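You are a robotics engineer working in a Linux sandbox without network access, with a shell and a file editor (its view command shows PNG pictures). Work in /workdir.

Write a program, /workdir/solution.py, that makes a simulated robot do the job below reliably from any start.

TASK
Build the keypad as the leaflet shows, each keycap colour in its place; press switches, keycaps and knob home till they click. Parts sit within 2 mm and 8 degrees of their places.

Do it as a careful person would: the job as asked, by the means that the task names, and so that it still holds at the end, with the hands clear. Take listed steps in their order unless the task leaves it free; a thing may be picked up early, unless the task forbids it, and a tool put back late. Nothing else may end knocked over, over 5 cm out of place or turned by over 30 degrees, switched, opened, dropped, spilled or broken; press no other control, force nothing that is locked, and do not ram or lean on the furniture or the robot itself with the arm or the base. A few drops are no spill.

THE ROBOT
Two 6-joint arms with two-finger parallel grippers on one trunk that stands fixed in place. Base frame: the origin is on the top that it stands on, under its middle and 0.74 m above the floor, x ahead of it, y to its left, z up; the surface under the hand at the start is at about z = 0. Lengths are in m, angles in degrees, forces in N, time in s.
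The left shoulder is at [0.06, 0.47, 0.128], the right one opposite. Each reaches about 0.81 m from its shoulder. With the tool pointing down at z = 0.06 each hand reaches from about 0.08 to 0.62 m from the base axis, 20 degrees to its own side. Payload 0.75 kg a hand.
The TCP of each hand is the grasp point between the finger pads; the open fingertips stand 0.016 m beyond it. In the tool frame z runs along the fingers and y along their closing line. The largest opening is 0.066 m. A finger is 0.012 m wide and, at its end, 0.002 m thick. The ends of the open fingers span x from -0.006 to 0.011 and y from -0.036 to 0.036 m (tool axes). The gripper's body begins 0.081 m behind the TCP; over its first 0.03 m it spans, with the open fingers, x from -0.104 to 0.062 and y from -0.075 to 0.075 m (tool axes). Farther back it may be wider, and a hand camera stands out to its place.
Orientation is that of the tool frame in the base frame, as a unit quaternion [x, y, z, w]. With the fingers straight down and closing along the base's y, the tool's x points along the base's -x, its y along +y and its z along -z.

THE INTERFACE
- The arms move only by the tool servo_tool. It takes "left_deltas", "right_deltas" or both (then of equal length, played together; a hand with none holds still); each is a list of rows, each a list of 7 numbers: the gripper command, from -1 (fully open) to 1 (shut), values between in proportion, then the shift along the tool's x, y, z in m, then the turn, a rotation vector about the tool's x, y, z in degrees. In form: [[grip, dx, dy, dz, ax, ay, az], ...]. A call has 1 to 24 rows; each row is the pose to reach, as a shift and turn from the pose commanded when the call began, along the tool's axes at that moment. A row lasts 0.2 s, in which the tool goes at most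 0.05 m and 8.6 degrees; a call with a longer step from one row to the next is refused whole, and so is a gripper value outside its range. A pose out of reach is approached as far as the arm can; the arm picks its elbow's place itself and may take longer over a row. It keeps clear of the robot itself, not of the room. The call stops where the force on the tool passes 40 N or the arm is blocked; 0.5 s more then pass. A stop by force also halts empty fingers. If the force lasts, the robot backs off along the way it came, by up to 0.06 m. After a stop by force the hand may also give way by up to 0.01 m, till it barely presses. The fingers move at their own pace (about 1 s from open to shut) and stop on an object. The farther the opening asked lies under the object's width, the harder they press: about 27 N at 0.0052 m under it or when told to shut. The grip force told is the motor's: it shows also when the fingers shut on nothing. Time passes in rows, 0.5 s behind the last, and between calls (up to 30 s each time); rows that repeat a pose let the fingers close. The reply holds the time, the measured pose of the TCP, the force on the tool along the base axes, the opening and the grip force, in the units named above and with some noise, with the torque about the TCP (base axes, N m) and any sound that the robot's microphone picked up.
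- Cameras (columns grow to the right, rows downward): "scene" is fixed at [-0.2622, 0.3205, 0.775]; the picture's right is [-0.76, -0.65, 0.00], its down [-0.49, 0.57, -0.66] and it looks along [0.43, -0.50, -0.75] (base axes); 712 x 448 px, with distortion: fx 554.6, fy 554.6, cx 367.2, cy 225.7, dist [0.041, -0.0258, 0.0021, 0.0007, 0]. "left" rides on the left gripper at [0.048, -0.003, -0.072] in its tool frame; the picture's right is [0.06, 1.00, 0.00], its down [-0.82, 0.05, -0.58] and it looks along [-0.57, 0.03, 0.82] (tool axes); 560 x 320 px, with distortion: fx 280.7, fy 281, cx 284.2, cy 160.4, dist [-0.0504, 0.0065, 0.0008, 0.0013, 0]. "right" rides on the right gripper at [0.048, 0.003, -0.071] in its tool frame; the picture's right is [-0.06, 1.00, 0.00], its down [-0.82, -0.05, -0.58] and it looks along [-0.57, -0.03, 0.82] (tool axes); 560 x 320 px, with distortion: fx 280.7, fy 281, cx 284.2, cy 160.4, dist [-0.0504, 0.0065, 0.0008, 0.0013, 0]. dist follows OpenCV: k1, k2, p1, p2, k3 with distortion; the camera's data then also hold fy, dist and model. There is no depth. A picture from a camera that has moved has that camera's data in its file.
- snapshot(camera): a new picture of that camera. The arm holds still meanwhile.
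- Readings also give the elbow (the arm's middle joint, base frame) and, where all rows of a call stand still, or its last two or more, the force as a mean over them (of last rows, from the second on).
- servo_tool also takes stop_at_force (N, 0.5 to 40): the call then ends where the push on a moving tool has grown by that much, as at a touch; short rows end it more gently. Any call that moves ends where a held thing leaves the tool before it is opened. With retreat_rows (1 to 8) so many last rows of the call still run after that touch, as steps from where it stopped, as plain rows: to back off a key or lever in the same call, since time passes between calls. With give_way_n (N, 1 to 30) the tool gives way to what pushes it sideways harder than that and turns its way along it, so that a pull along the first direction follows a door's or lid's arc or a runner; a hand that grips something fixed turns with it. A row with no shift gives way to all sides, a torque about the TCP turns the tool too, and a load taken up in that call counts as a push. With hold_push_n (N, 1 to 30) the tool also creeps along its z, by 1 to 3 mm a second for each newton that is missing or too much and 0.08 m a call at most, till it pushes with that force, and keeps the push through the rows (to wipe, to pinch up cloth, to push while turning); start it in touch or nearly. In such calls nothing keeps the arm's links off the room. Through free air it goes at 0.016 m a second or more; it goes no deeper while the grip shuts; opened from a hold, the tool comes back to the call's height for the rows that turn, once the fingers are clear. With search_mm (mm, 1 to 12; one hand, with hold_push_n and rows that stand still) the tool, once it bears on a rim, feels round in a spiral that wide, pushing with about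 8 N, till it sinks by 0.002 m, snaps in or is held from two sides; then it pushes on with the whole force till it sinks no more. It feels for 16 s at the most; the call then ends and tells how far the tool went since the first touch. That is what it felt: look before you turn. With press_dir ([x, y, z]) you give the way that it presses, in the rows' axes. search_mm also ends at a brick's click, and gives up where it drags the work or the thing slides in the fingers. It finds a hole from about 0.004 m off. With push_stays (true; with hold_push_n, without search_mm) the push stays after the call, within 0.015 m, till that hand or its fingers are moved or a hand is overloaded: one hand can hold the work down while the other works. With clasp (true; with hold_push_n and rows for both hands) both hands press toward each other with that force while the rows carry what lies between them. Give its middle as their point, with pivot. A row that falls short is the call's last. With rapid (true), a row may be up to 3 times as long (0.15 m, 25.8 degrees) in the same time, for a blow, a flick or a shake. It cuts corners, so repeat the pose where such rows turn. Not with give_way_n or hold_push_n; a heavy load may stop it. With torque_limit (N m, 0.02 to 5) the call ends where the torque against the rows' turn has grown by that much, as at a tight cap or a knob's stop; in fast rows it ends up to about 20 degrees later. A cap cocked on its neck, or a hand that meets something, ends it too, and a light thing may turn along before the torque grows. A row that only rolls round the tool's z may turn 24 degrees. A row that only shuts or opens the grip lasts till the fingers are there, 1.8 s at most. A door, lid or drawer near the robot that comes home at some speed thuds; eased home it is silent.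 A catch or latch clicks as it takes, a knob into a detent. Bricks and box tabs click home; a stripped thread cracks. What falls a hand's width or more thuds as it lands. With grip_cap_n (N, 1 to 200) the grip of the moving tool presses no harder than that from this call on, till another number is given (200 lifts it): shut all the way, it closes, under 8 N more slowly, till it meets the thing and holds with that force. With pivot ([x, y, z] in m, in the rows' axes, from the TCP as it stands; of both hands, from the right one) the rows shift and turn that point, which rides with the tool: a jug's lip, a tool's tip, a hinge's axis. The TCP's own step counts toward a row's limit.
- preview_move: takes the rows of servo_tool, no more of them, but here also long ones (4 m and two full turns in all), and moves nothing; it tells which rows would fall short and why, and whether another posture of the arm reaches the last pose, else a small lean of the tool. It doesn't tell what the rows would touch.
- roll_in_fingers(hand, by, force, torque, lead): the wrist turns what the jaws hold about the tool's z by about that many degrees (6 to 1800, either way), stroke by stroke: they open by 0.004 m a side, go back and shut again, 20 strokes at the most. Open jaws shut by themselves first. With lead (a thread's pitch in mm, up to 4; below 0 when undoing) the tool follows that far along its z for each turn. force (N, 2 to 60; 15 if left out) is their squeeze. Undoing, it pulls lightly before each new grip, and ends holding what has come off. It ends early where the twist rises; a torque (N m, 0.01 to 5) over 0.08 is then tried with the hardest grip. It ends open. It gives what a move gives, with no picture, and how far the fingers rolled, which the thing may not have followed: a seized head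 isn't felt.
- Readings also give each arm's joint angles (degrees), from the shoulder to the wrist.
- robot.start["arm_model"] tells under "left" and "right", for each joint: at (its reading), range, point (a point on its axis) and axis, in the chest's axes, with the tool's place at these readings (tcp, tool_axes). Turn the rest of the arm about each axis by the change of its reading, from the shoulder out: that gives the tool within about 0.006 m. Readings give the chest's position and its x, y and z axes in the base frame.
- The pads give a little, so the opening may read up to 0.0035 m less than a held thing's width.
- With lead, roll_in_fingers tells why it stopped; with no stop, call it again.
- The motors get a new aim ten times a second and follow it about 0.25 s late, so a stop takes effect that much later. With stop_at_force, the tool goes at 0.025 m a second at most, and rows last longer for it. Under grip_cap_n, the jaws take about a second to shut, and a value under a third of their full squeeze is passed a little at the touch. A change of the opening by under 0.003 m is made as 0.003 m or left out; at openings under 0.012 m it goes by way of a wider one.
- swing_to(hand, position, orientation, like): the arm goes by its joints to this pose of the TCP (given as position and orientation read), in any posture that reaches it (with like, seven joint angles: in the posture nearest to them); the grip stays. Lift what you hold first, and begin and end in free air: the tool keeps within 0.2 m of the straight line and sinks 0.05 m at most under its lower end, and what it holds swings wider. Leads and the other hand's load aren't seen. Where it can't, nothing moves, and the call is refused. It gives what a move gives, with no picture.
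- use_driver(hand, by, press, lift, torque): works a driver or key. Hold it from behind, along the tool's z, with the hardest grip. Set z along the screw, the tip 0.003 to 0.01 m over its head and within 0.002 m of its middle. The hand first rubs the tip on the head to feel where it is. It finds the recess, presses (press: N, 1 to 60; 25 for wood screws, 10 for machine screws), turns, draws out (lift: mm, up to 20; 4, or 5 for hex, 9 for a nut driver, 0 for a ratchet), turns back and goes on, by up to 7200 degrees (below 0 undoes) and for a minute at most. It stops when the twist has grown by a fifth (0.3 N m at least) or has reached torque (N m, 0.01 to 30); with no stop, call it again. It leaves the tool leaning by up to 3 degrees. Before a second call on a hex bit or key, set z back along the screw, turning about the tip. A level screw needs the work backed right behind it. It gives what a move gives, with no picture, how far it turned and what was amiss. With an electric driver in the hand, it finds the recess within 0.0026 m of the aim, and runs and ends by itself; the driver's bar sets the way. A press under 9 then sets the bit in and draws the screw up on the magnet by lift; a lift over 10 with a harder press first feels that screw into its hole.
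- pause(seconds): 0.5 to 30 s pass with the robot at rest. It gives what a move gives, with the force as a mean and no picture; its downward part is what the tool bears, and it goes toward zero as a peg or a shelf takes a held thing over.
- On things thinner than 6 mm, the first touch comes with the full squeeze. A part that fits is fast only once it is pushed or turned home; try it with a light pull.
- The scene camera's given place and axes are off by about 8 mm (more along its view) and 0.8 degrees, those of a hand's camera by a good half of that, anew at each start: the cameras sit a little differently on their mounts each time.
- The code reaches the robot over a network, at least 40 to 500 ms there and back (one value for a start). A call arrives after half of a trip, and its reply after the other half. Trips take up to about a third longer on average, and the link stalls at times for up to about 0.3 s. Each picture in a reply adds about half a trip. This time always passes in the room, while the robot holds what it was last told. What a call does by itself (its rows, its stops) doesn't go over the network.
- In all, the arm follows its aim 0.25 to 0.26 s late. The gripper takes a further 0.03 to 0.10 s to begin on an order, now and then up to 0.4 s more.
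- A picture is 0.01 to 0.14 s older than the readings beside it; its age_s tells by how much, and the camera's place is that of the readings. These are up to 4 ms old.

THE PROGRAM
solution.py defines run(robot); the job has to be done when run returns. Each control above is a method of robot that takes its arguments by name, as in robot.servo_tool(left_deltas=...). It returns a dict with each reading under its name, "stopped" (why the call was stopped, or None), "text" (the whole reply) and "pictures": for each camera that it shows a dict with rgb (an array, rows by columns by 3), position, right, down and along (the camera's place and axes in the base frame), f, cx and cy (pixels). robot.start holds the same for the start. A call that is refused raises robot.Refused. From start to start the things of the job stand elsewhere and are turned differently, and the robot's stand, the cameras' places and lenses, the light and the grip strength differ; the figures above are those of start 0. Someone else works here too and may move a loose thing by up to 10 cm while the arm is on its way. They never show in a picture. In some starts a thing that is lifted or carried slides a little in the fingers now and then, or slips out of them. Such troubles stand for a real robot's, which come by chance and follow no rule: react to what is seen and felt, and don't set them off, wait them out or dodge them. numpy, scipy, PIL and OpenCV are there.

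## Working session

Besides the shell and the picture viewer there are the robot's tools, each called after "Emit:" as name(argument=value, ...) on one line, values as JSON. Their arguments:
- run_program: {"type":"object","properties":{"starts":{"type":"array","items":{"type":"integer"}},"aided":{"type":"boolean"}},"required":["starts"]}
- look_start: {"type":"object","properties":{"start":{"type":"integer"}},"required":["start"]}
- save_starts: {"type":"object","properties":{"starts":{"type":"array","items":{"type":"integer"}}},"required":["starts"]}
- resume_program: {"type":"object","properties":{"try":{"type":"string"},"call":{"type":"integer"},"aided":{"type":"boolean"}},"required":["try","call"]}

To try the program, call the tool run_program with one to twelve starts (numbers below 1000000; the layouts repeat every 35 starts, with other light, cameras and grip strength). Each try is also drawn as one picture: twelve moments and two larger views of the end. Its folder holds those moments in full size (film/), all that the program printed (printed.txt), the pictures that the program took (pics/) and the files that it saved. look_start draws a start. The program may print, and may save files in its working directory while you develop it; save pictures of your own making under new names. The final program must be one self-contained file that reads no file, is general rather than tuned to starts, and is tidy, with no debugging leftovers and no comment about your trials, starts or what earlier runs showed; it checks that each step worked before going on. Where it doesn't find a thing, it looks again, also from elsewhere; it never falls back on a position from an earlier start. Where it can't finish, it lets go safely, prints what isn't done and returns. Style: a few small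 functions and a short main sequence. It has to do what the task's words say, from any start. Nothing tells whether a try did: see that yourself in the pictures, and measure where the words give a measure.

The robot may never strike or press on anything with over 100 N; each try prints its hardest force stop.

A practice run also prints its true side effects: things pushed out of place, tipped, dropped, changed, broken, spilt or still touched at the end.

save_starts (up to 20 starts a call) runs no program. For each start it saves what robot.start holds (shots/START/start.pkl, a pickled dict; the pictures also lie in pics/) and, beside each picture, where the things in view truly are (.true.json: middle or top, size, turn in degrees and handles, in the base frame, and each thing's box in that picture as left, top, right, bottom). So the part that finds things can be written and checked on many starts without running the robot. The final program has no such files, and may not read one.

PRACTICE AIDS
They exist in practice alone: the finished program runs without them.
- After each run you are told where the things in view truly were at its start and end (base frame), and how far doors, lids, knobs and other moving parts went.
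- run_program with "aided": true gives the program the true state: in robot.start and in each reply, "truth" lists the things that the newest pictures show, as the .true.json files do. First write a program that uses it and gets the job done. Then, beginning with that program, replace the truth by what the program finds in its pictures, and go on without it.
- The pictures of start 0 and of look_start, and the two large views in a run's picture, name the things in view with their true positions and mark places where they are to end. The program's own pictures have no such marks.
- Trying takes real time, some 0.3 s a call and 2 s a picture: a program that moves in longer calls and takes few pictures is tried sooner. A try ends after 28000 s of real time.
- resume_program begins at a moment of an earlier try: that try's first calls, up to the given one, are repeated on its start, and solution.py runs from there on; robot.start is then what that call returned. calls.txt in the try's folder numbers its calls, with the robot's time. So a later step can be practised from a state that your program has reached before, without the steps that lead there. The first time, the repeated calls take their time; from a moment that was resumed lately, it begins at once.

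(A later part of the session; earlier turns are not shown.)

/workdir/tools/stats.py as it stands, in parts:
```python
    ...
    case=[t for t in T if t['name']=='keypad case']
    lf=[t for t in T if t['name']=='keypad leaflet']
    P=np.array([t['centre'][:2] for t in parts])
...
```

```bash
cd /workdir; sed -i "s/lf=\[t for t in T if t\['name'\]=='keypad leaflet'\]/lf=[t for t in T if t['name']=='keypad leaflet'] or [dict(centre=[0,0,0],yaw=0)]/" tools/stats.py; python3 tools/stats.py
```

```text
0 13 case [0.204, 0.176, 0.016] -168.0 leaf [0.504, -0.097, 0.133] -87.0 mind 0.044 dcase 0.115 tilt 0 dmast 0.143 dR 0.150
1 13 case [0.198, -0.243, 0.016] -177.0 leaf [0, 0, 0] 0 mind 0.051 dcase 0.043 tilt 0 dmast 0.097 dR 0.158
2 13 case [0.276, -0.111, 0.016] -88.0 leaf [0, 0, 0] 0 mind 0.049 dcase 0.031 tilt 0 dmast 0.087 dR 0.203
3 13 case [0.288, -0.032, 0.016] -32.0 leaf [0, 0, 0] 0 mind 0.046 dcase 0.104 tilt 0 dmast 0.139 dR 0.146
4 13 case [0.245, -0.143, 0.016] -174.0 leaf [0, 0, 0] 0 mind 0.060 dcase 0.032 tilt 0 dmast 0.178 dR 0.269
5 13 case [0.25, -0.167, 0.016] 83.0 leaf [0, 0, 0] 0 mind 0.055 dcase 0.032 tilt 0 dmast 0.154 dR 0.139
6 13 case [0.374, 0.036, 0.016] 178.0 leaf [0.577, -0.251, 0.133] -94.0 mind 0.045 dcase 0.045 tilt 0 dmast 0.197 dR 0.159
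7 12 case [0.23, -0.033, 0.016] 24.0 leaf [0.509, -0.125, 0.133] -87.0 mind 0.043 dcase 0.044 tilt 0 dmast 0.139 dR 0.143
8 13 case [0.27, -0.119, 0.016] 11.0 leaf [0, 0, 0] 0 mind 0.041 dcase 0.043 tilt 0 dmast 0.151 dR 0.133
9 13 case [0.172, -0.239, 0.016] 81.0 leaf [0.571, -0.154, 0.133] -89.0 mind 0.043 dcase 0.061 tilt 0 dmast 0.131 dR 0.158
10 13 case [0.276, -0.117, 0.016] 20.0 leaf [0, 0, 0] 0 mind 0.058 dcase 0.032 tilt 0 dmast 0.153 dR 0.212
11 13 case [0.337, -0.03, 0.016] -98.0 leaf [0, 0, 0] 0 mind 0.038 dcase 0.060 tilt 0 dmast 0.188 dR 0.153
12 13 case [0.404, -0.307, 0.016] 102.0 leaf [0, 0, 0] 0 mind 0.043 dcase 0.060 tilt 0 dmast 0.193 dR 0.192
13 13 case [0.215, -0.334, 0.016] -36.0 leaf [0, 0, 0] 0 mind 0.056 dcase 0.072 tilt 0 dmast 0.114 dR 0.263
14 13 case [0.203, -0.093, 0.016] -88.0 leaf [0, 0, 0] 0 mind 0.054 dcase 0.055 tilt 0 dmast 0.100 dR 0.190
15 13 case [0.388, -0.211, 0.016] 96.0 leaf [0, 0, 0] 0 mind 0.047 dcase 0.038 tilt 0 dmast 0.131 dR 0.232
16 13 case [0.372, -0.15, 0.016] 142.0 leaf [0, 0, 0] 0 mind 0.046 dcase 0.039 tilt 0 dmast 0.155 dR 0.154
17 13 case [0.25, -0.077, 0.016] 120.0 leaf [0, 0, 0] 0 mind 0.044 dcase 0.063 tilt 0 dmast 0.117 dR 0.128
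18 13 case [0.301, -0.055, 0.016] 99.0 leaf [0, 0, 0] 0 mind 0.041 dcase 0.072 tilt 0 dmast 0.210 dR 0.215
19 13 case [0.288, -0.123, 0.016] 84.0 leaf [0, 0, 0] 0 mind 0.038 dcase 0.050 tilt 0 dmast 0.179 dR 0.247
20 13 case [0.216, -0.04, 0.016] 109.0 leaf [0.556, -0.224, 0.133] -93.0 mind 0.044 dcase 0.044 tilt 0 dmast 0.115 dR 0.161
21 12 case [0.311, 0.009, 0.016] -92.0 leaf [0, 0, 0] 0 mind 0.042 dcase 0.066 tilt 0 dmast 0.136 dR 0.133
22 12 case [0.161, 0.005, 0.016] -161.0 leaf [0, 0, 0] 0 mind 0.046 dcase 0.062 tilt 0 dmast 0.135 dR 0.121
23 13 case [0.149, -0.255, 0.016] -19.0 leaf [0, 0, 0] 0 mind 0.046 dcase 0.063 tilt 0 dmast 0.128 dR 0.135
24 13 case [0.289, -0.065, 0.016] 179.0 leaf [0, 0, 0] 0 mind 0.048 dcase 0.059 tilt 0 dmast 0.272 dR 0.153
25 13 case [0.065, -0.159, 0.016] -2.0 leaf [0, 0, 0] 0 mind 0.061 dcase 0.039 tilt 0 dmast 0.075 dR 0.175
26 13 case [0.307, -0.191, 0.016] -81.0 leaf [0, 0, 0] 0 mind 0.048 dcase 0.031 tilt 0 dmast 0.225 dR 0.128
27 13 case [0.323, -0.204, 0.016] -13.0 leaf [0, 0, 0] 0 mind 0.039 dcase 0.047 tilt 0 dmast 0.169 dR 0.182
28 13 case [0.179, 0.04, 0.016] 156.0 leaf [0.58, -0.137, 0.133] -91.0 mind 0.048 dcase 0.037 tilt 0 dmast 0.230 dR 0.215
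29 13 case [0.037, -0.291, 0.016] -110.0 leaf [0.542, 0.007, 0.133] -92.0 mind 0.043 dcase 0.123 tilt 0 dmast 0.176 dR 0.283
30 13 case [0.167, -0.322, 0.016] -29.0 leaf [0, 0, 0] 0 mind 0.047 dcase 0.051 tilt 0 dmast 0.103 dR 0.172
31 13 case [0.281, -0.107, 0.016] -127.0 leaf [0, 0, 0] 0 mind 0.039 dcase 0.050 tilt 0 dmast 0.117 dR 0.306
32 13 case [0.134, -0.007, 0.016] -119.0 leaf [0, 0, 0] 0 mind 0.054 dcase 0.078 tilt 0 dmast 0.239 dR 0.233
33 13 case [0.143, -0.233, 0.016] 26.0 leaf [0, 0, 0] 0 mind 0.043 dcase 0.053 tilt 0 dmast 0.198 dR 0.174
34 13 case [0.328, -0.227, 0.016] -90.0 leaf [0, 0, 0] 0 mind 0.038 dcase 0.037 tilt 0 dmast 0.213 dR 0.217
Counter({'key switch': 208, 'keypad case': 35, 'red keycap': 35, 'yellow keycap': 35, 'green keycap': 35, 'blue keycap': 35, 'white keycap': 35, 'volume knob': 35, 'purple keycap': 34, 'gold cover plate': 15, 'blue timer module': 15, 'clock leaflet': 11, 'red power module': 9, 'cover rest': 8, 'keypad leaflet': 7, 'brass thumb nut': 6, 'black sleeve': 2})
```

View /workdir/out/stats.png

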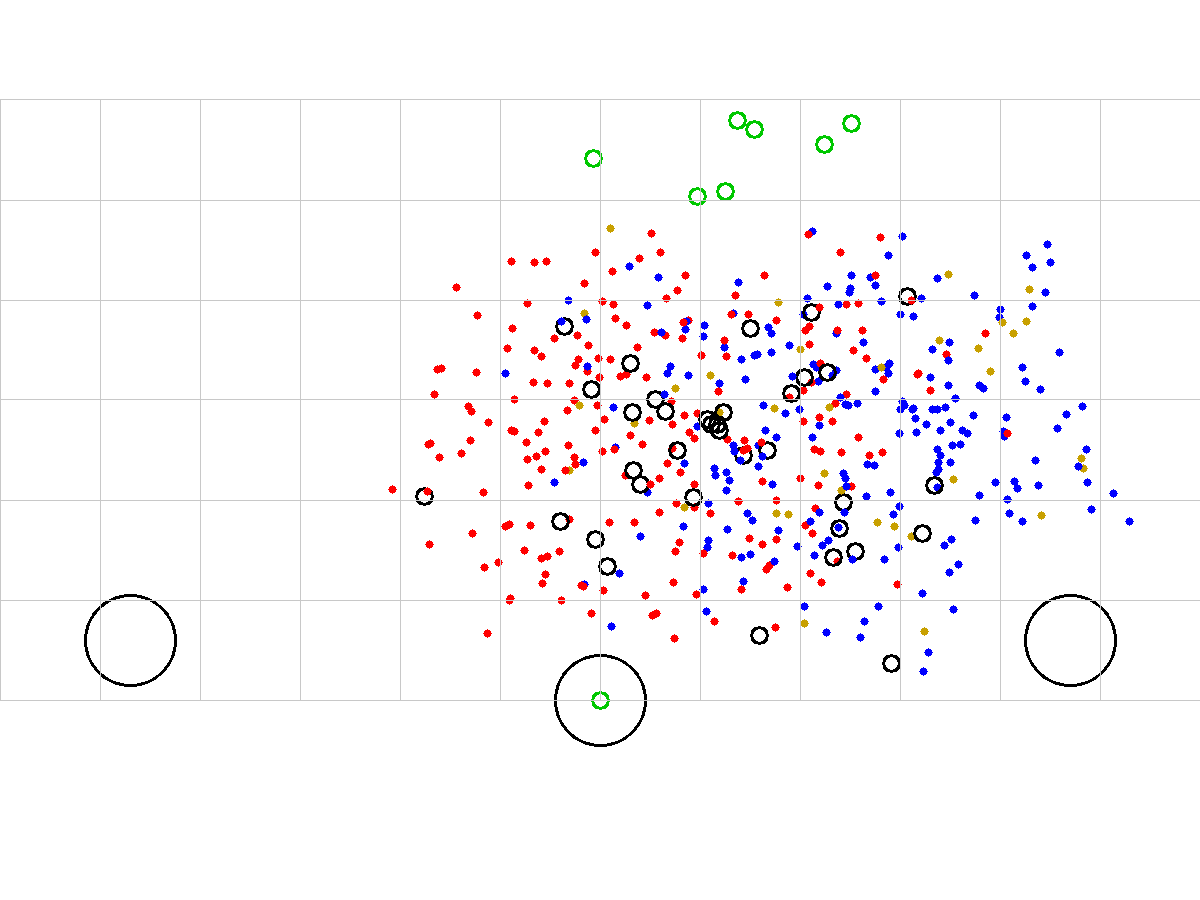

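```bash
cd /workdir; cat > tools/base.py <<'E'
import numpy as np, pickle, time
from scipy.spatial.transform import Rotation as Rot
LOG=[]
def call(robot,name,**k):
    t=time.time()
    r=getattr(robot,name)(**k)
    LOG.append((name,k,r))
    return r
def dump():
    pickle.dump(LOG,open('log.pkl','wb'))
def down(yaw=0,pitch=0):
    return Rot.from_euler('z',yaw,degrees=True)*Rot.from_euler('y',180+pitch,degrees=True)
class Arm:
    def __init__(s,robot,side):
        s.r=robot; s.side=side; s.grip=-1
        s.p=np.array(robot.start[side+'_position']); s.R=Rot.from_quat(robot.start[side+'_orientation'])
    def go(s,p=None,R=None,step=0.04,hold=0,grip=None,**k):
        p=s.p if p is None else np.array(p,float); R=s.R if R is None else R
        if grip is not None: s.grip=grip
        while True:
            d=s.R.inv().apply(p-s.p); rv=(s.R.inv()*R).as_rotvec(degrees=True)
            n=max(1,int(np.ceil(max(np.linalg.norm(d)/step,np.linalg.norm(rv)/8))))
            m=min(n,24-hold)
            rows=[[s.grip,*(d*i/n),*(rv*i/n)] for i in range(1,m+1)]
            rows+=[rows[-1]]*hold
            rows=[[float(v) for v in r] for r in rows]
            r=call(s.r,'servo_tool',**{s.side+'_deltas':rows},**k)
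            s.p=s.p+s.R.apply(d*m/n); s.R=s.R*Rot.from_rotvec(rv*m/n,degrees=True)
            if m==n: break
        mp=np.array(r[s.side+'_position']); mR=Rot.from_quat(r[s.side+'_orientation'])
        print('t',r['time_s'],'cmd',s.p.round(4),'err',((mp-s.p)*1000).round(1),'rot',(mR*s.R.inv()).as_rotvec(degrees=True).round(2),'F',r[s.side+'_wrist_force'],'w',r[s.side+'_gripper_width'],r[s.side+'_finger_force'],r['stopped'],list(r.get('pictures',{})))
        s.last=r
        return r
    def snap(s):
        return call(s.r,'snapshot',camera=s.side)
E
cat tools/base.py > solution.py; cat >> solution.py <<'E'
def run(robot):
    a=Arm(robot,'right')
    t0=time.time()
    r=a.go([0.25,-0.25,0.25],down(0)); print(r['text']); print(r.keys()); print(time.time()-t0)
    r=a.snap(); print(r['text']); print(time.time()-t0)
    a.go([0.33,-0.2,0.16],down(0,-25)); a.snap()
    a.go([0.36,-0.27,0.10],down(0,-25)); a.snap()
    a.go([0.36,-0.06,0.16],down(0,-25)); a.snap()
    a.go([0.36,-0.18,0.19],down(0,-25)); a.snap()
    a.go([0.30,-0.24,0.15],down(0)); a.snap()
    a.go([0.19,-0.243,0.08],down(0)); a.snap()
    a.go([0.19,-0.243,0.05],down(90)); a.snap()
    a.go([0.19,-0.243,0.05],down(90,30)); a.snap()
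    a.go([0.19,-0.243,0.10],down(90,30)); a.snap()
    a.go([0.19,-0.243,0.08],down(0)); 
    a.go([0.262,-0.094,0.08],down(0)); a.snap()
    a.go([0.262,-0.094,0.04],down(0)); a.snap()
    a.go([0.262,-0.094,0.08],down(0));
    a.go([0.277,-0.034,0.08],down(0)); 
    a.go([0.277,-0.034,0.045],down(0)); a.snap()
    a.go([0.277,-0.034,0.08],down(0)); 
    a.go([0.18,-0.152,0.08],down(0)); a.snap()
    a.go([0.18,-0.152,0.04],down(0)); a.snap()
    a.go([0.18,-0.152,0.08],down(0))
    a.go(grip=0.4); a.snap()
    a.go(grip=1); a.snap()
    print(time.time()-t0)
    dump()
E
```

```text
(no output)
```

Emit:
run_program(starts=[1], aided=true)

```text
start 1: the program ran to its end; ended at 48 s after 39 calls; force stops 0; side effects: none; picture: runs/004_start1/film.png
truly, at the start (base frame, m): keypad case middle [0.198, -0.243, 0.016], turned -177.0 degrees; key switch middle [0.181, 0.031, 0.008], turned 92.0 degrees; red keycap middle [0.18, -0.152, 0.005], turned -151.0 degrees; key switch middle [0.262, -0.094, 0.008], turned -135.0 degrees; yellow keycap middle [0.068, -0.226, 0.005], turned -83.0 degrees; key switch middle [0.11, -0.003, 0.008], turned 136.0 degrees; green keycap middle [0.255, -0.158, 0.005], turned 140.0 degrees; key switch middle [0.225, -0.025, 0.008], turned -35.0 degrees; blue keycap middle [0.255, -0.352, 0.005], turned -78.0 degrees; key switch middle [0.062, -0.074, 0.008], turned 40.0 degrees; white keycap middle [0.119, -0.143, 0.005], turned -29.0 degrees; key switch middle [0.073, -0.175, 0.008], turned 139.0 degrees; purple keycap middle [0.155, -0.344, 0.005], turned -142.0 degrees; volume knob middle [0.277, -0.034, 0.008], turned -74.0 degrees; clock leaflet middle [0.517, 0.46, 0.133], turned -90.0 degrees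; gold cover plate middle [0.323, 0.46, 0.014], turned -88.0 degrees
truly, at the end (base frame, m): keypad case middle [0.198, -0.243, 0.016], turned -177.0 degrees; key switch middle [0.181, 0.031, 0.008], turned 92.0 degrees; red keycap middle [0.152, -0.072, 0.005], turned -157.0 degrees; yellow keycap middle [0.068, -0.226, 0.005], turned -83.0 degrees; key switch middle [0.11, -0.003, 0.008], turned 136.0 degrees; green keycap middle [0.255, -0.158, 0.005], turned 140.0 degrees; key switch middle [0.225, -0.025, 0.008], turned -35.0 degrees; blue keycap middle [0.255, -0.352, 0.005], turned -78.0 degrees; key switch middle [0.062, -0.074, 0.008], turned 40.0 degrees; white keycap middle [0.119, -0.143, 0.005], turned -29.0 degrees; key switch middle [0.073, -0.175, 0.008], turned 139.0 degrees; purple keycap middle [0.155, -0.344, 0.005], turned -142.0 degrees; clock leaflet middle [0.517, 0.46, 0.133], turned -90.0 degrees; gold cover plate middle [0.323, 0.46, 0.014], turned -88.0 degrees; cover rest middle [0.323, 0.46, 0.006], turned -90.0 degrees; digit tube middle [0.259, 0.639, 0.039], turned -118.0 degrees
33 -0.2   0.16] err [-0.7 -0.7  4.9] rot [ 0.41  0.04 -0.26] F [1.2, 1.1, 5.5] w 0.0659 0.1 None []
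t 6.2 cmd [ 0.36 -0.27  0.1 ] err [-0.6  1.7 -2.6] rot [-0.42  0.63 -0.21] F [7.5, 8.5, 1.5] w 0.0659 0.1 None []
t 8.9 cmd [ 0.36 -0.06  0.16] err [-0.9 -4.3 -1.8] rot [-0.52 -0.07  0.24] F [-8.1, -14.7, -5.2] w 0.0659 0.1 None []
t 11.3 cmd [ 0.36 -0.18  0.19] err [ 0.5  4.3 -8.3] rot [-1.14  0.63 -0.14] F [7.3, 11.5, 3.1] w 0.0659 0.0 None []
t 13.7 cmd [ 0.3  -0.24  0.15] err [ 2.5  3.6 -5. ] rot [-0.69  0.   -0.  ] F [9.6, 10.7, 0.1] w 0.0659 0.1 None []
t 16.0 cmd [ 0.19  -0.243  0.08 ] err [ 2.7 -0.2 -3.4] rot [-0.92  0.23 -0.11] F [7.0, 9.9, 0.1] w 0.0659 0.1 None []
t 20.0 cmd [ 0.19  -0.243  0.05 ] err [2.3 1.8 4.1] rot [ 0.32 -0.65 -0.16] F [0.4, 3.4, 6.8] w 0.0659 0.2 None []
t 22.3 cmd [ 0.19  -0.243  0.05 ] err [ 0.7 -2.7  0.9] rot [ 0.08 -0.12 -0.14] F [-4.9, -11.0, -0.4] w 0.0659 0.2 None []
t 24.2 cmd [ 0.19  -0.243  0.1  ] err [ 0.3 -3.2 -8.1] rot [-1.85  0.11 -0.2 ] F [-0.5, -2.7, -8.4] w 0.0659 0.1 None []
t 28.2 cmd [ 0.19  -0.243  0.08 ] err [ 1.4 -0.2 -2.3] rot [-0.92  0.23  0.23] F [6.6, 9.5, 0.5] w 0.0659 0.1 None []
t 30.1 cmd [ 0.262 -0.094  0.08 ] err [-0.6 -4.  -2. ] rot [-0.34 -0.23  0.23] F [-6.4, -13.4, -2.2] w 0.0659 0.0 None []
t 31.9 cmd [ 0.262 -0.094  0.04 ] err [1.8 1.3 4.1] rot [ 0.11 -0.46  0.23] F [1.6, 3.7, 5.2] w 0.0659 0.1 None []
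t 33.6 cmd [ 0.262 -0.094  0.08 ] err [ -0.8  -3.6 -17.4] rot [-1.95  0.69  0.23] F [-1.1, -2.6, -7.5] w 0.0659 0.0 None []
t 34.9 cmd [ 0.277 -0.034  0.08 ] err [ 0.5 -4.4 -0.9] rot [-0.34 -0.23  0.23] F [-7.7, -15.4, -3.5] w 0.0659 0.0 None []
t 36.0 cmd [ 0.277 -0.034  0.045] err [ 2.1 -0.2  4.8] rot [-0.   -0.46  0.23] F [2.0, 3.5, 4.3] w 0.0659 0.0 None []
t 37.9 cmd [ 0.277 -0.034  0.08 ] err [ -0.8  -5.3 -21.1] rot [-2.41  0.8   0.23] F [-0.1, -2.0, -8.5] w 0.0659 0.1 None []
t 39.7 cmd [ 0.18  -0.152  0.08 ] err [ 2.9  0.9 -5.8] rot [-1.38  0.11  0.11] F [4.5, 12.1, 0.2] w 0.0659 0.0 None []
t 41.5 cmd [ 0.18  -0.152  0.04 ] err [2.6 0.5 5.1] rot [ 0.23 -0.57  0.11] F [1.6, 2.6, 5.8] w 0.0659 0.2 None []
t 43.3 cmd [ 0.18  -0.152  0.08 ] err [  0.4  -4.3 -12.6] rot [-1.72  0.23  0.11] F [-0.6, -1.9, -8.3] w 0.0659 0.1 None []
t 45.1 cmd [ 0.18  -0.152  0.08 ] err [  0.   -4.4 -10.5] rot [-1.95  0.11  0.11] F [1.2, 1.9, -6.7] w 0.0197 0.0 None []
t 47.3 cmd [ 0.18  -0.152  0.08 ] err [ 0.1 -3.9 -9.8] rot [-1.83  0.    0.11] F [-0.5, -0.3, -7.1] w 0.0 25.7 None []
48.70271182060242
```

```bash
cd /workdir; head -60 runs/004_start1/printed.txt; ls runs/004_start1 runs/004_start1/pics; head runs/004_start1/calls.txt; cat > tools/mont.py <<'E'
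import sys,cv2,numpy as np,glob
def mont(ims,out,cols=2,scale=1.0,labels=None):
    ims=[cv2.resize(i,None,fx=scale,fy=scale,interpolation=cv2.INTER_CUBIC if scale>=1 else cv2.INTER_AREA) for i in ims]
    h=max(i.shape[0] for i in ims); w=max(i.shape[1] for i in ims)
    o=np.zeros((h*((len(ims)+cols-1)//cols),w*cols,3),np.uint8)
    for k,i in enumerate(ims):
        if labels: cv2.putText(i,str(labels[k]),(3,14),0,0.5,(0,255,255),1)
        o[k//cols*h:k//cols*h+i.shape[0],k%cols*w:k%cols*w+i.shape[1]]=i
    cv2.imwrite(out,o)
if __name__=='__main__':
    fs=sys.argv[4:]
    mont([cv2.imread(f) for f in fs],sys.argv[1],int(sys.argv[2]),float(sys.argv[3]),[f.split('/')[-1] for f in fs])
E
python3 tools/mont.py out/m.png 3 1 $(ls runs/004_start1/pics/*right.png)
```

```text
t 1.5 cmd [ 0.25 -0.25  0.25] err [-1.7 -5.1 -0.5] rot [-0.57  0.34 -0.  ] F [-6.8, -7.8, -6.5] w 0.0659 0.0 None []
time_s: 1.5
left_position: [0.3966, 0.4698, 0.2476]
left_orientation: [0.002, 1.0, 0.001, -0.004]
left_wrist_force: [0.1, 0.6, -0.2]
left_torque: [0.01, 0.1, -0.02]
left_gripper_width: 0.0659
left_finger_force: 0.0
left_joint angles: [0.1, -4.0, 0.0, 90.9, -0.1, 93.6, -0.2]
left_elbow: [0.0988, 0.4699, 0.431]
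right_position: [0.2483, -0.2551, 0.2495]
right_orientation: [0.0, 1.0, -0.005, -0.003]
right_wrist_force: [-6.8, -7.8, -6.5]
right_torque: [-0.34, 0.23, 0.01]
right_gripper_width: 0.0659
right_finger_force: 0.0
right_joint angles: [48.9, -13.4, 0.0, 100.4, -0.2, 93.6, 48.8]
right_elbow: [0.0521, -0.4791, 0.434]
right joints allow a turn about the tool's z of: [120.0, -220.0]
chest position: [0.0, 0.0002, 0.1281]
chest axes: [[1.0, 0.0, 0.0], [0.0, 1.0, 0.0], [0.0, 0.0, 1.0]]
dict_keys(['stopped', 'text', 'time_s', 'left_position', 'left_orientation', 'left_wrist_force', 'left_torque', 'left_gripper_width', 'left_finger_force', 'left_joint angles', 'left_elbow', 'right_position', 'right_orientation', 'right_wrist_force', 'right_torque', 'right_gripper_width', 'right_finger_force', 'right_joint angles', 'right_elbow', "right joints allow a turn about the tool's z of", 'chest position', 'chest axes', 'truth', 'pictures'])
1.099954605102539
taken
2.1744298934936523
t 4.0 cmd [ 0.33 -0.2   0.16] err [-0.7 -0.7  4.9] rot [ 0.41  0.04 -0.26] F [1.2, 1.1, 5.5] w 0.0659 0.1 None []
t 6.2 cmd [ 0.36 -0.27  0.1 ] err [-0.6  1.7 -2.6] rot [-0.42  0.63 -0.21] F [7.5, 8.5, 1.5] w 0.0659 0.1 None []
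t 8.9 cmd [ 0.36 -0.06  0.16] err [-0.9 -4.3 -1.8] rot [-0.52 -0.07  0.24] F [-8.1, -14.7, -5.2] w 0.0659 0.1 None []
t 11.3 cmd [ 0.36 -0.18  0.19] err [ 0.5  4.3 -8.3] rot [-1.14  0.63 -0.14] F [7.3, 11.5, 3.1] w 0.0659 0.0 None []
t 13.7 cmd [ 0.3  -0.24  0.15] err [ 2.5  3.6 -5. ] rot [-0.69  0.   -0.  ] F [9.6, 10.7, 0.1] w 0.0659 0.1 None []
t 16.0 cmd [ 0.19  -0.243  0.08 ] err [ 2.7 -0.2 -3.4] rot [-0.92  0.23 -0.11] F [7.0, 9.9, 0.1] w 0.0659 0.1 None []
t 20.0 cmd [ 0.19  -0.243  0.05 ] err [2.3 1.8 4.1] rot [ 0.32 -0.65 -0.16] F [0.4, 3.4, 6.8] w 0.0659 0.2 None []
t 22.3 cmd [ 0.19  -0.243  0.05 ] err [ 0.7 -2.7  0.9] rot [ 0.08 -0.12 -0.14] F [-4.9, -11.0, -0.4] w 0.0659 0.2 None []
t 24.2 cmd [ 0.19  -0.243  0.1  ] err [ 0.3 -3.2 -8.1] rot [-1.85  0.11 -0.2 ] F [-0.5, -2.7, -8.4] w 0.0659 0.1 None []
t 28.2 cmd [ 0.19  -0.243  0.08 ] err [ 1.4 -0.2 -2.3] rot [-0.92  0.23  0.23] F [6.6, 9.5, 0.5] w 0.0659 0.1 None []
t 30.1 cmd [ 0.262 -0.094  0.08 ] err [-0.6 -4.  -2. ] rot [-0.34 -0.23  0.23] F [-6.4, -13.4, -2.2] w 0.0659 0.0 None []
t 31.9 cmd [ 0.262 -0.094  0.04 ] err [1.8 1.3 4.1] rot [ 0.11 -0.46  0.23] F [1.6, 3.7, 5.2] w 0.0659 0.1 None []
t 33.6 cmd [ 0.262 -0.094  0.08 ] err [ -0.8  -3.6 -17.4] rot [-1.95  0.69  0.23] F [-1.1, -2.6, -7.5] w 0.0659 0.0 None []
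t 34.9 cmd [ 0.277 -0.034  0.08 ] err [ 0.5 -4.4 -0.9] rot [-0.34 -0.23  0.23] F [-7.7, -15.4, -3.5] w 0.0659 0.0 None []
t 36.0 cmd [ 0.277 -0.034  0.045] err [ 2.1 -0.2  4.8] rot [-0.   -0.46  0.23] F [2.0, 3.5, 4.3] w 0.0659 0.0 None []
t 37.9 cmd [ 0.277 -0.034  0.08 ] err [ -0.8  -5.3 -21.1] rot [-2.41  0.8   0.23] F [-0.1, -2.0, -8.5] w 0.0659 0.1 None []
t 39.7 cmd [ 0.18  -0.152  0.08 ] err [ 2.9  0.9 -5.8] rot [-1.38  0.11  0.11] F [4.5, 12.1, 0.2] w 0.0659 0.0 None []
t 41.5 cmd [ 0.18  -0.152  0.04 ] err [2.6 0.5 5.1] rot [ 0.23 -0.57  0.11] F [1.6, 2.6, 5.8] w 0.0659 0.2 None []
t 43.3 cmd [ 0.18  -0.152  0.08 ] err [  0.4  -4.3 -12.6] rot [-1.72  0.23  0.11] F [-0.6, -1.9, -8.3] w 0.0659 0.1 None []
t 45.1 cmd [ 0.18  -0.152  0.08 ] err [  0.   -4.4 -10.5] rot [-1.95  0.11  0.11] F [1.2, 1.9, -6.7] w 0.0197 0.0 None []
t 47.3 cmd [ 0.18  -0.152  0.08 ] err [ 0.1 -3.9 -9.8] rot [-1.83  0.    0.11] F [-0.5, -0.3, -7.1] w 0.0 25.7 None []
48.70271182060242
runs/004_start1:
calls.txt
film
film.png
log.pkl
pics
printed.txt
solution.py

runs/004_start1/pics:
000_left.json
000_left.png
000_right.json
000_right.png
000_scene.json
000_scene.png
002_right.json
002_right.png
004_right.json
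004_right.png
007_right.json
007_right.png
009_right.json
009_right.png
012_right.json
012_right.png
014_right.json
014_right.png
016_right.json
016_right.png
019_right.json
019_right.png
022_right.json
022_right.png
024_right.json
024_right.png
028_right.json
028_right.png
030_right.json
030_right.png
035_right.json
035_right.png
039_right.json
039_right.png
041_right.json
041_right.png
045_right.json
045_right.png
047_right.json
047_right.png
1 1.5 s servo_tool
2 2.1 s snapshot
3 4.0 s servo_tool
4 4.5 s snapshot
5 6.2 s servo_tool
6 6.6 s snapshot
7 8.9 s servo_tool
8 9.4 s snapshot
9 11.3 s servo_tool
10 11.8 s snapshot
```

View /workdir/out/m.png

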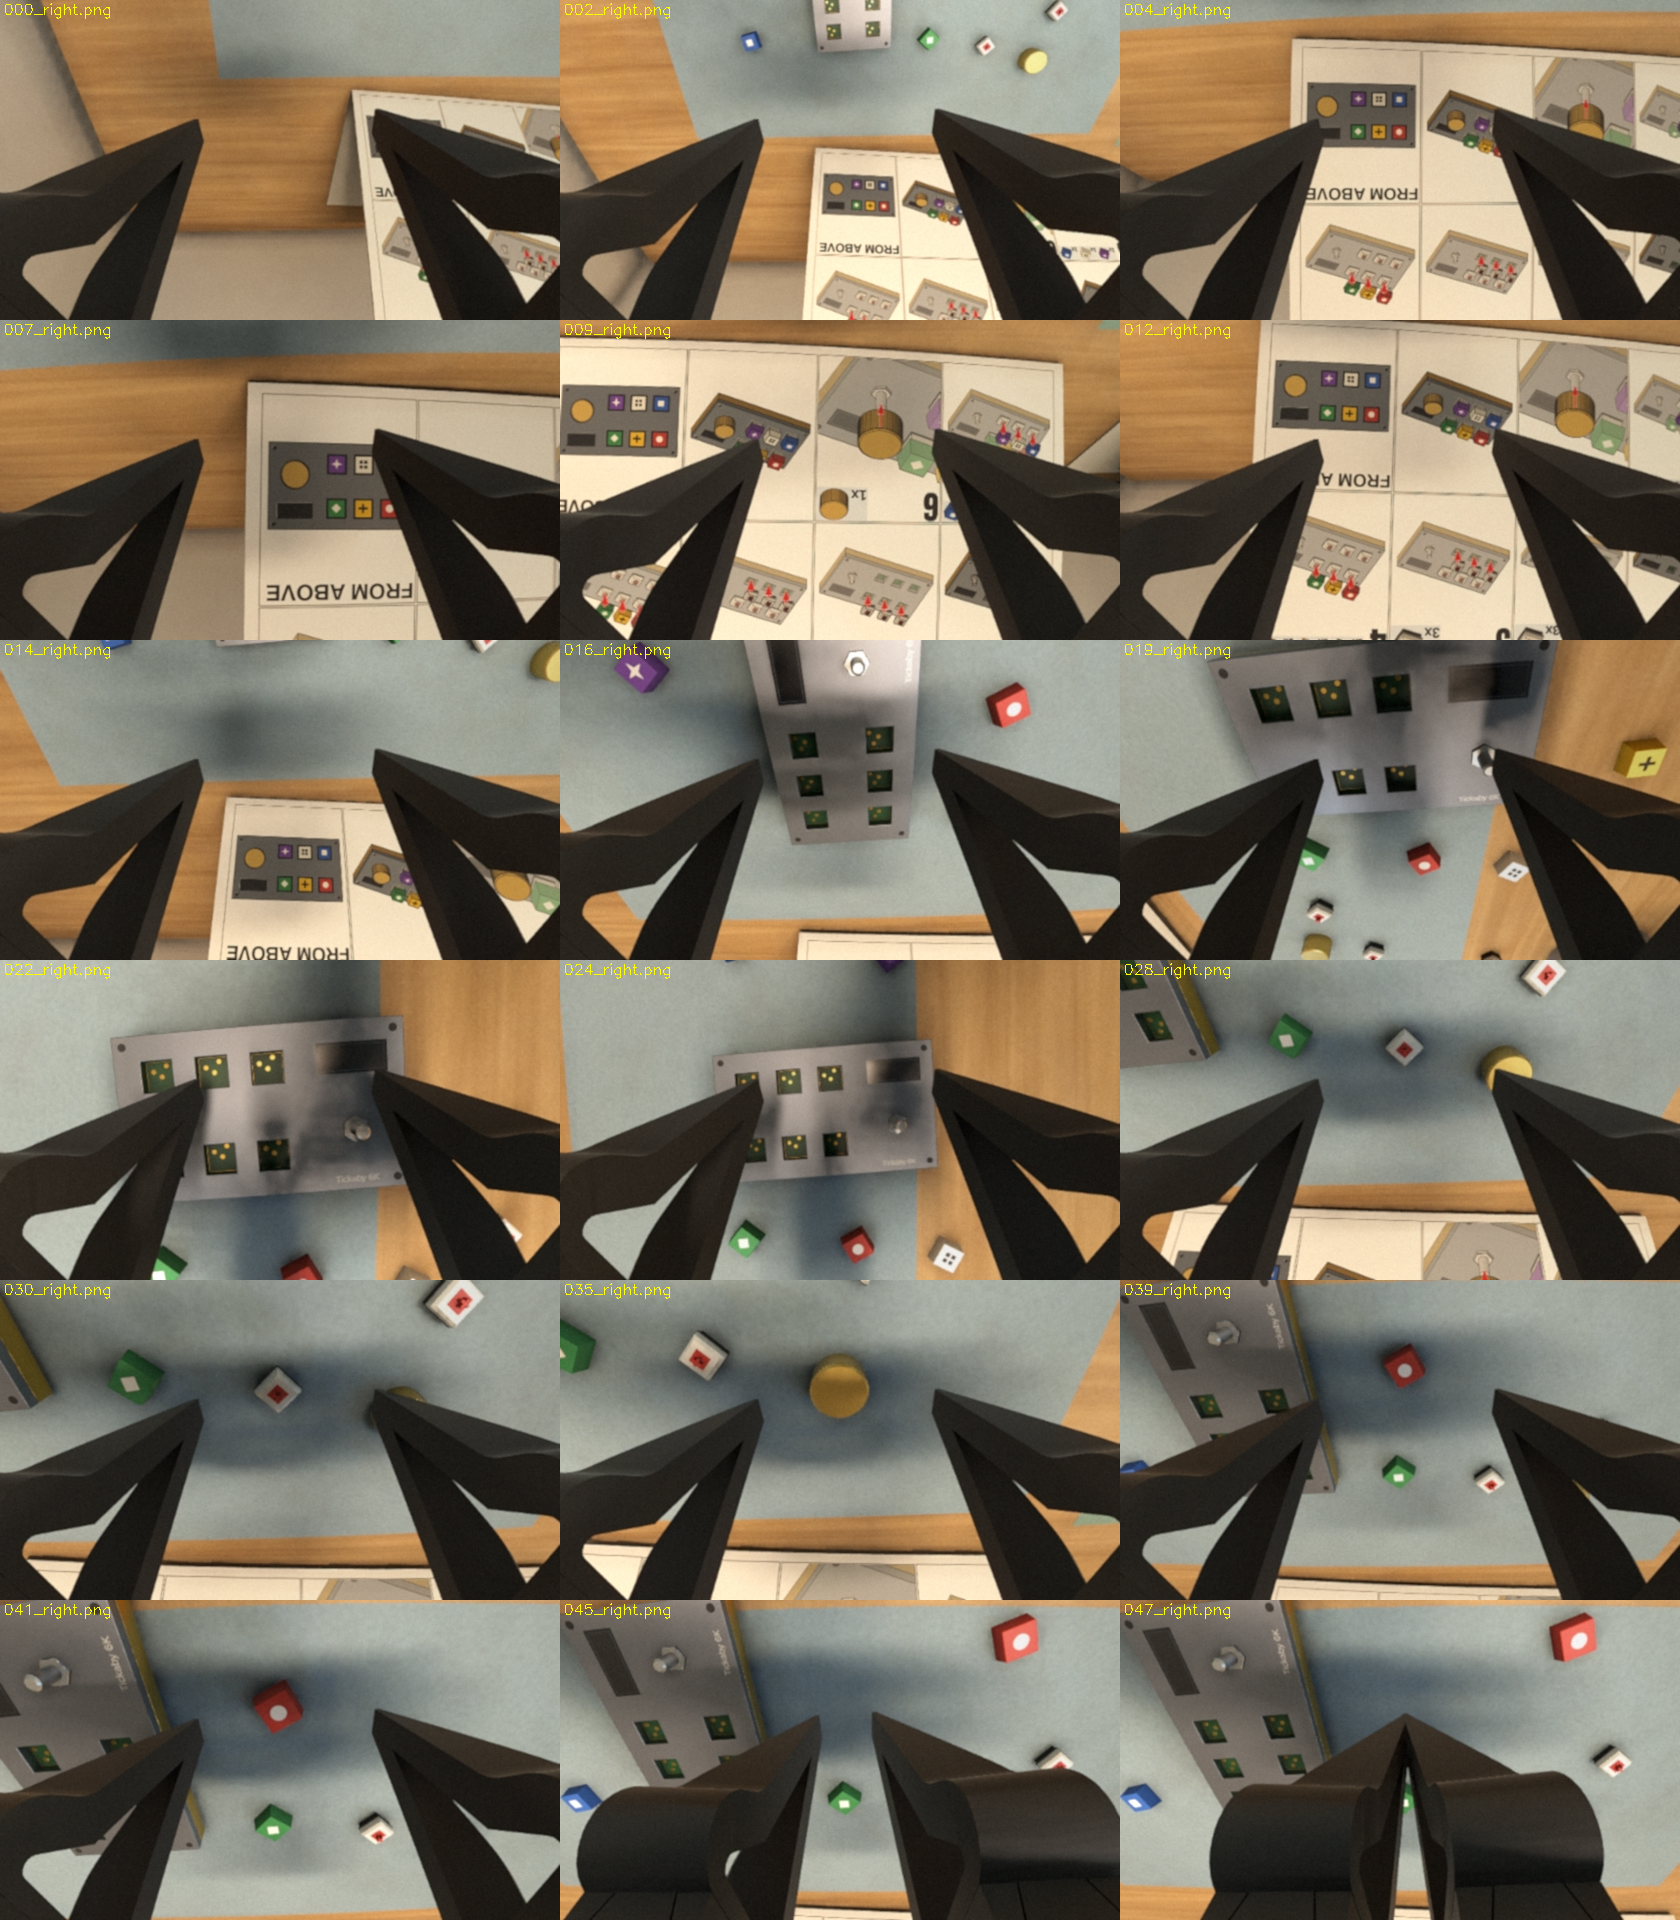

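```bash
cd /workdir; python3 - <<'E'
import cv2,sys
sys.path.insert(0,'tools')
from mont import mont
P='runs/004_start1/pics/%03d_right.png'
ims=[cv2.imread(P%i)[::-1,::-1].copy() for i in (9,12)]
mont(ims,'out/m.png',1,2.5)
ims=[cv2.imread(P%i)[y:y+120,x:x+160].copy() for i,x,y in ((30,200,50),(30,380,0),(35,70,20),(35,200,50),(41,200,50),(30,60,40),(22,130,70),(22,280,110),(19,440,70))]
mont(ims,'out/m2.png',3,3.2)
E
```

```text
(no output)
```

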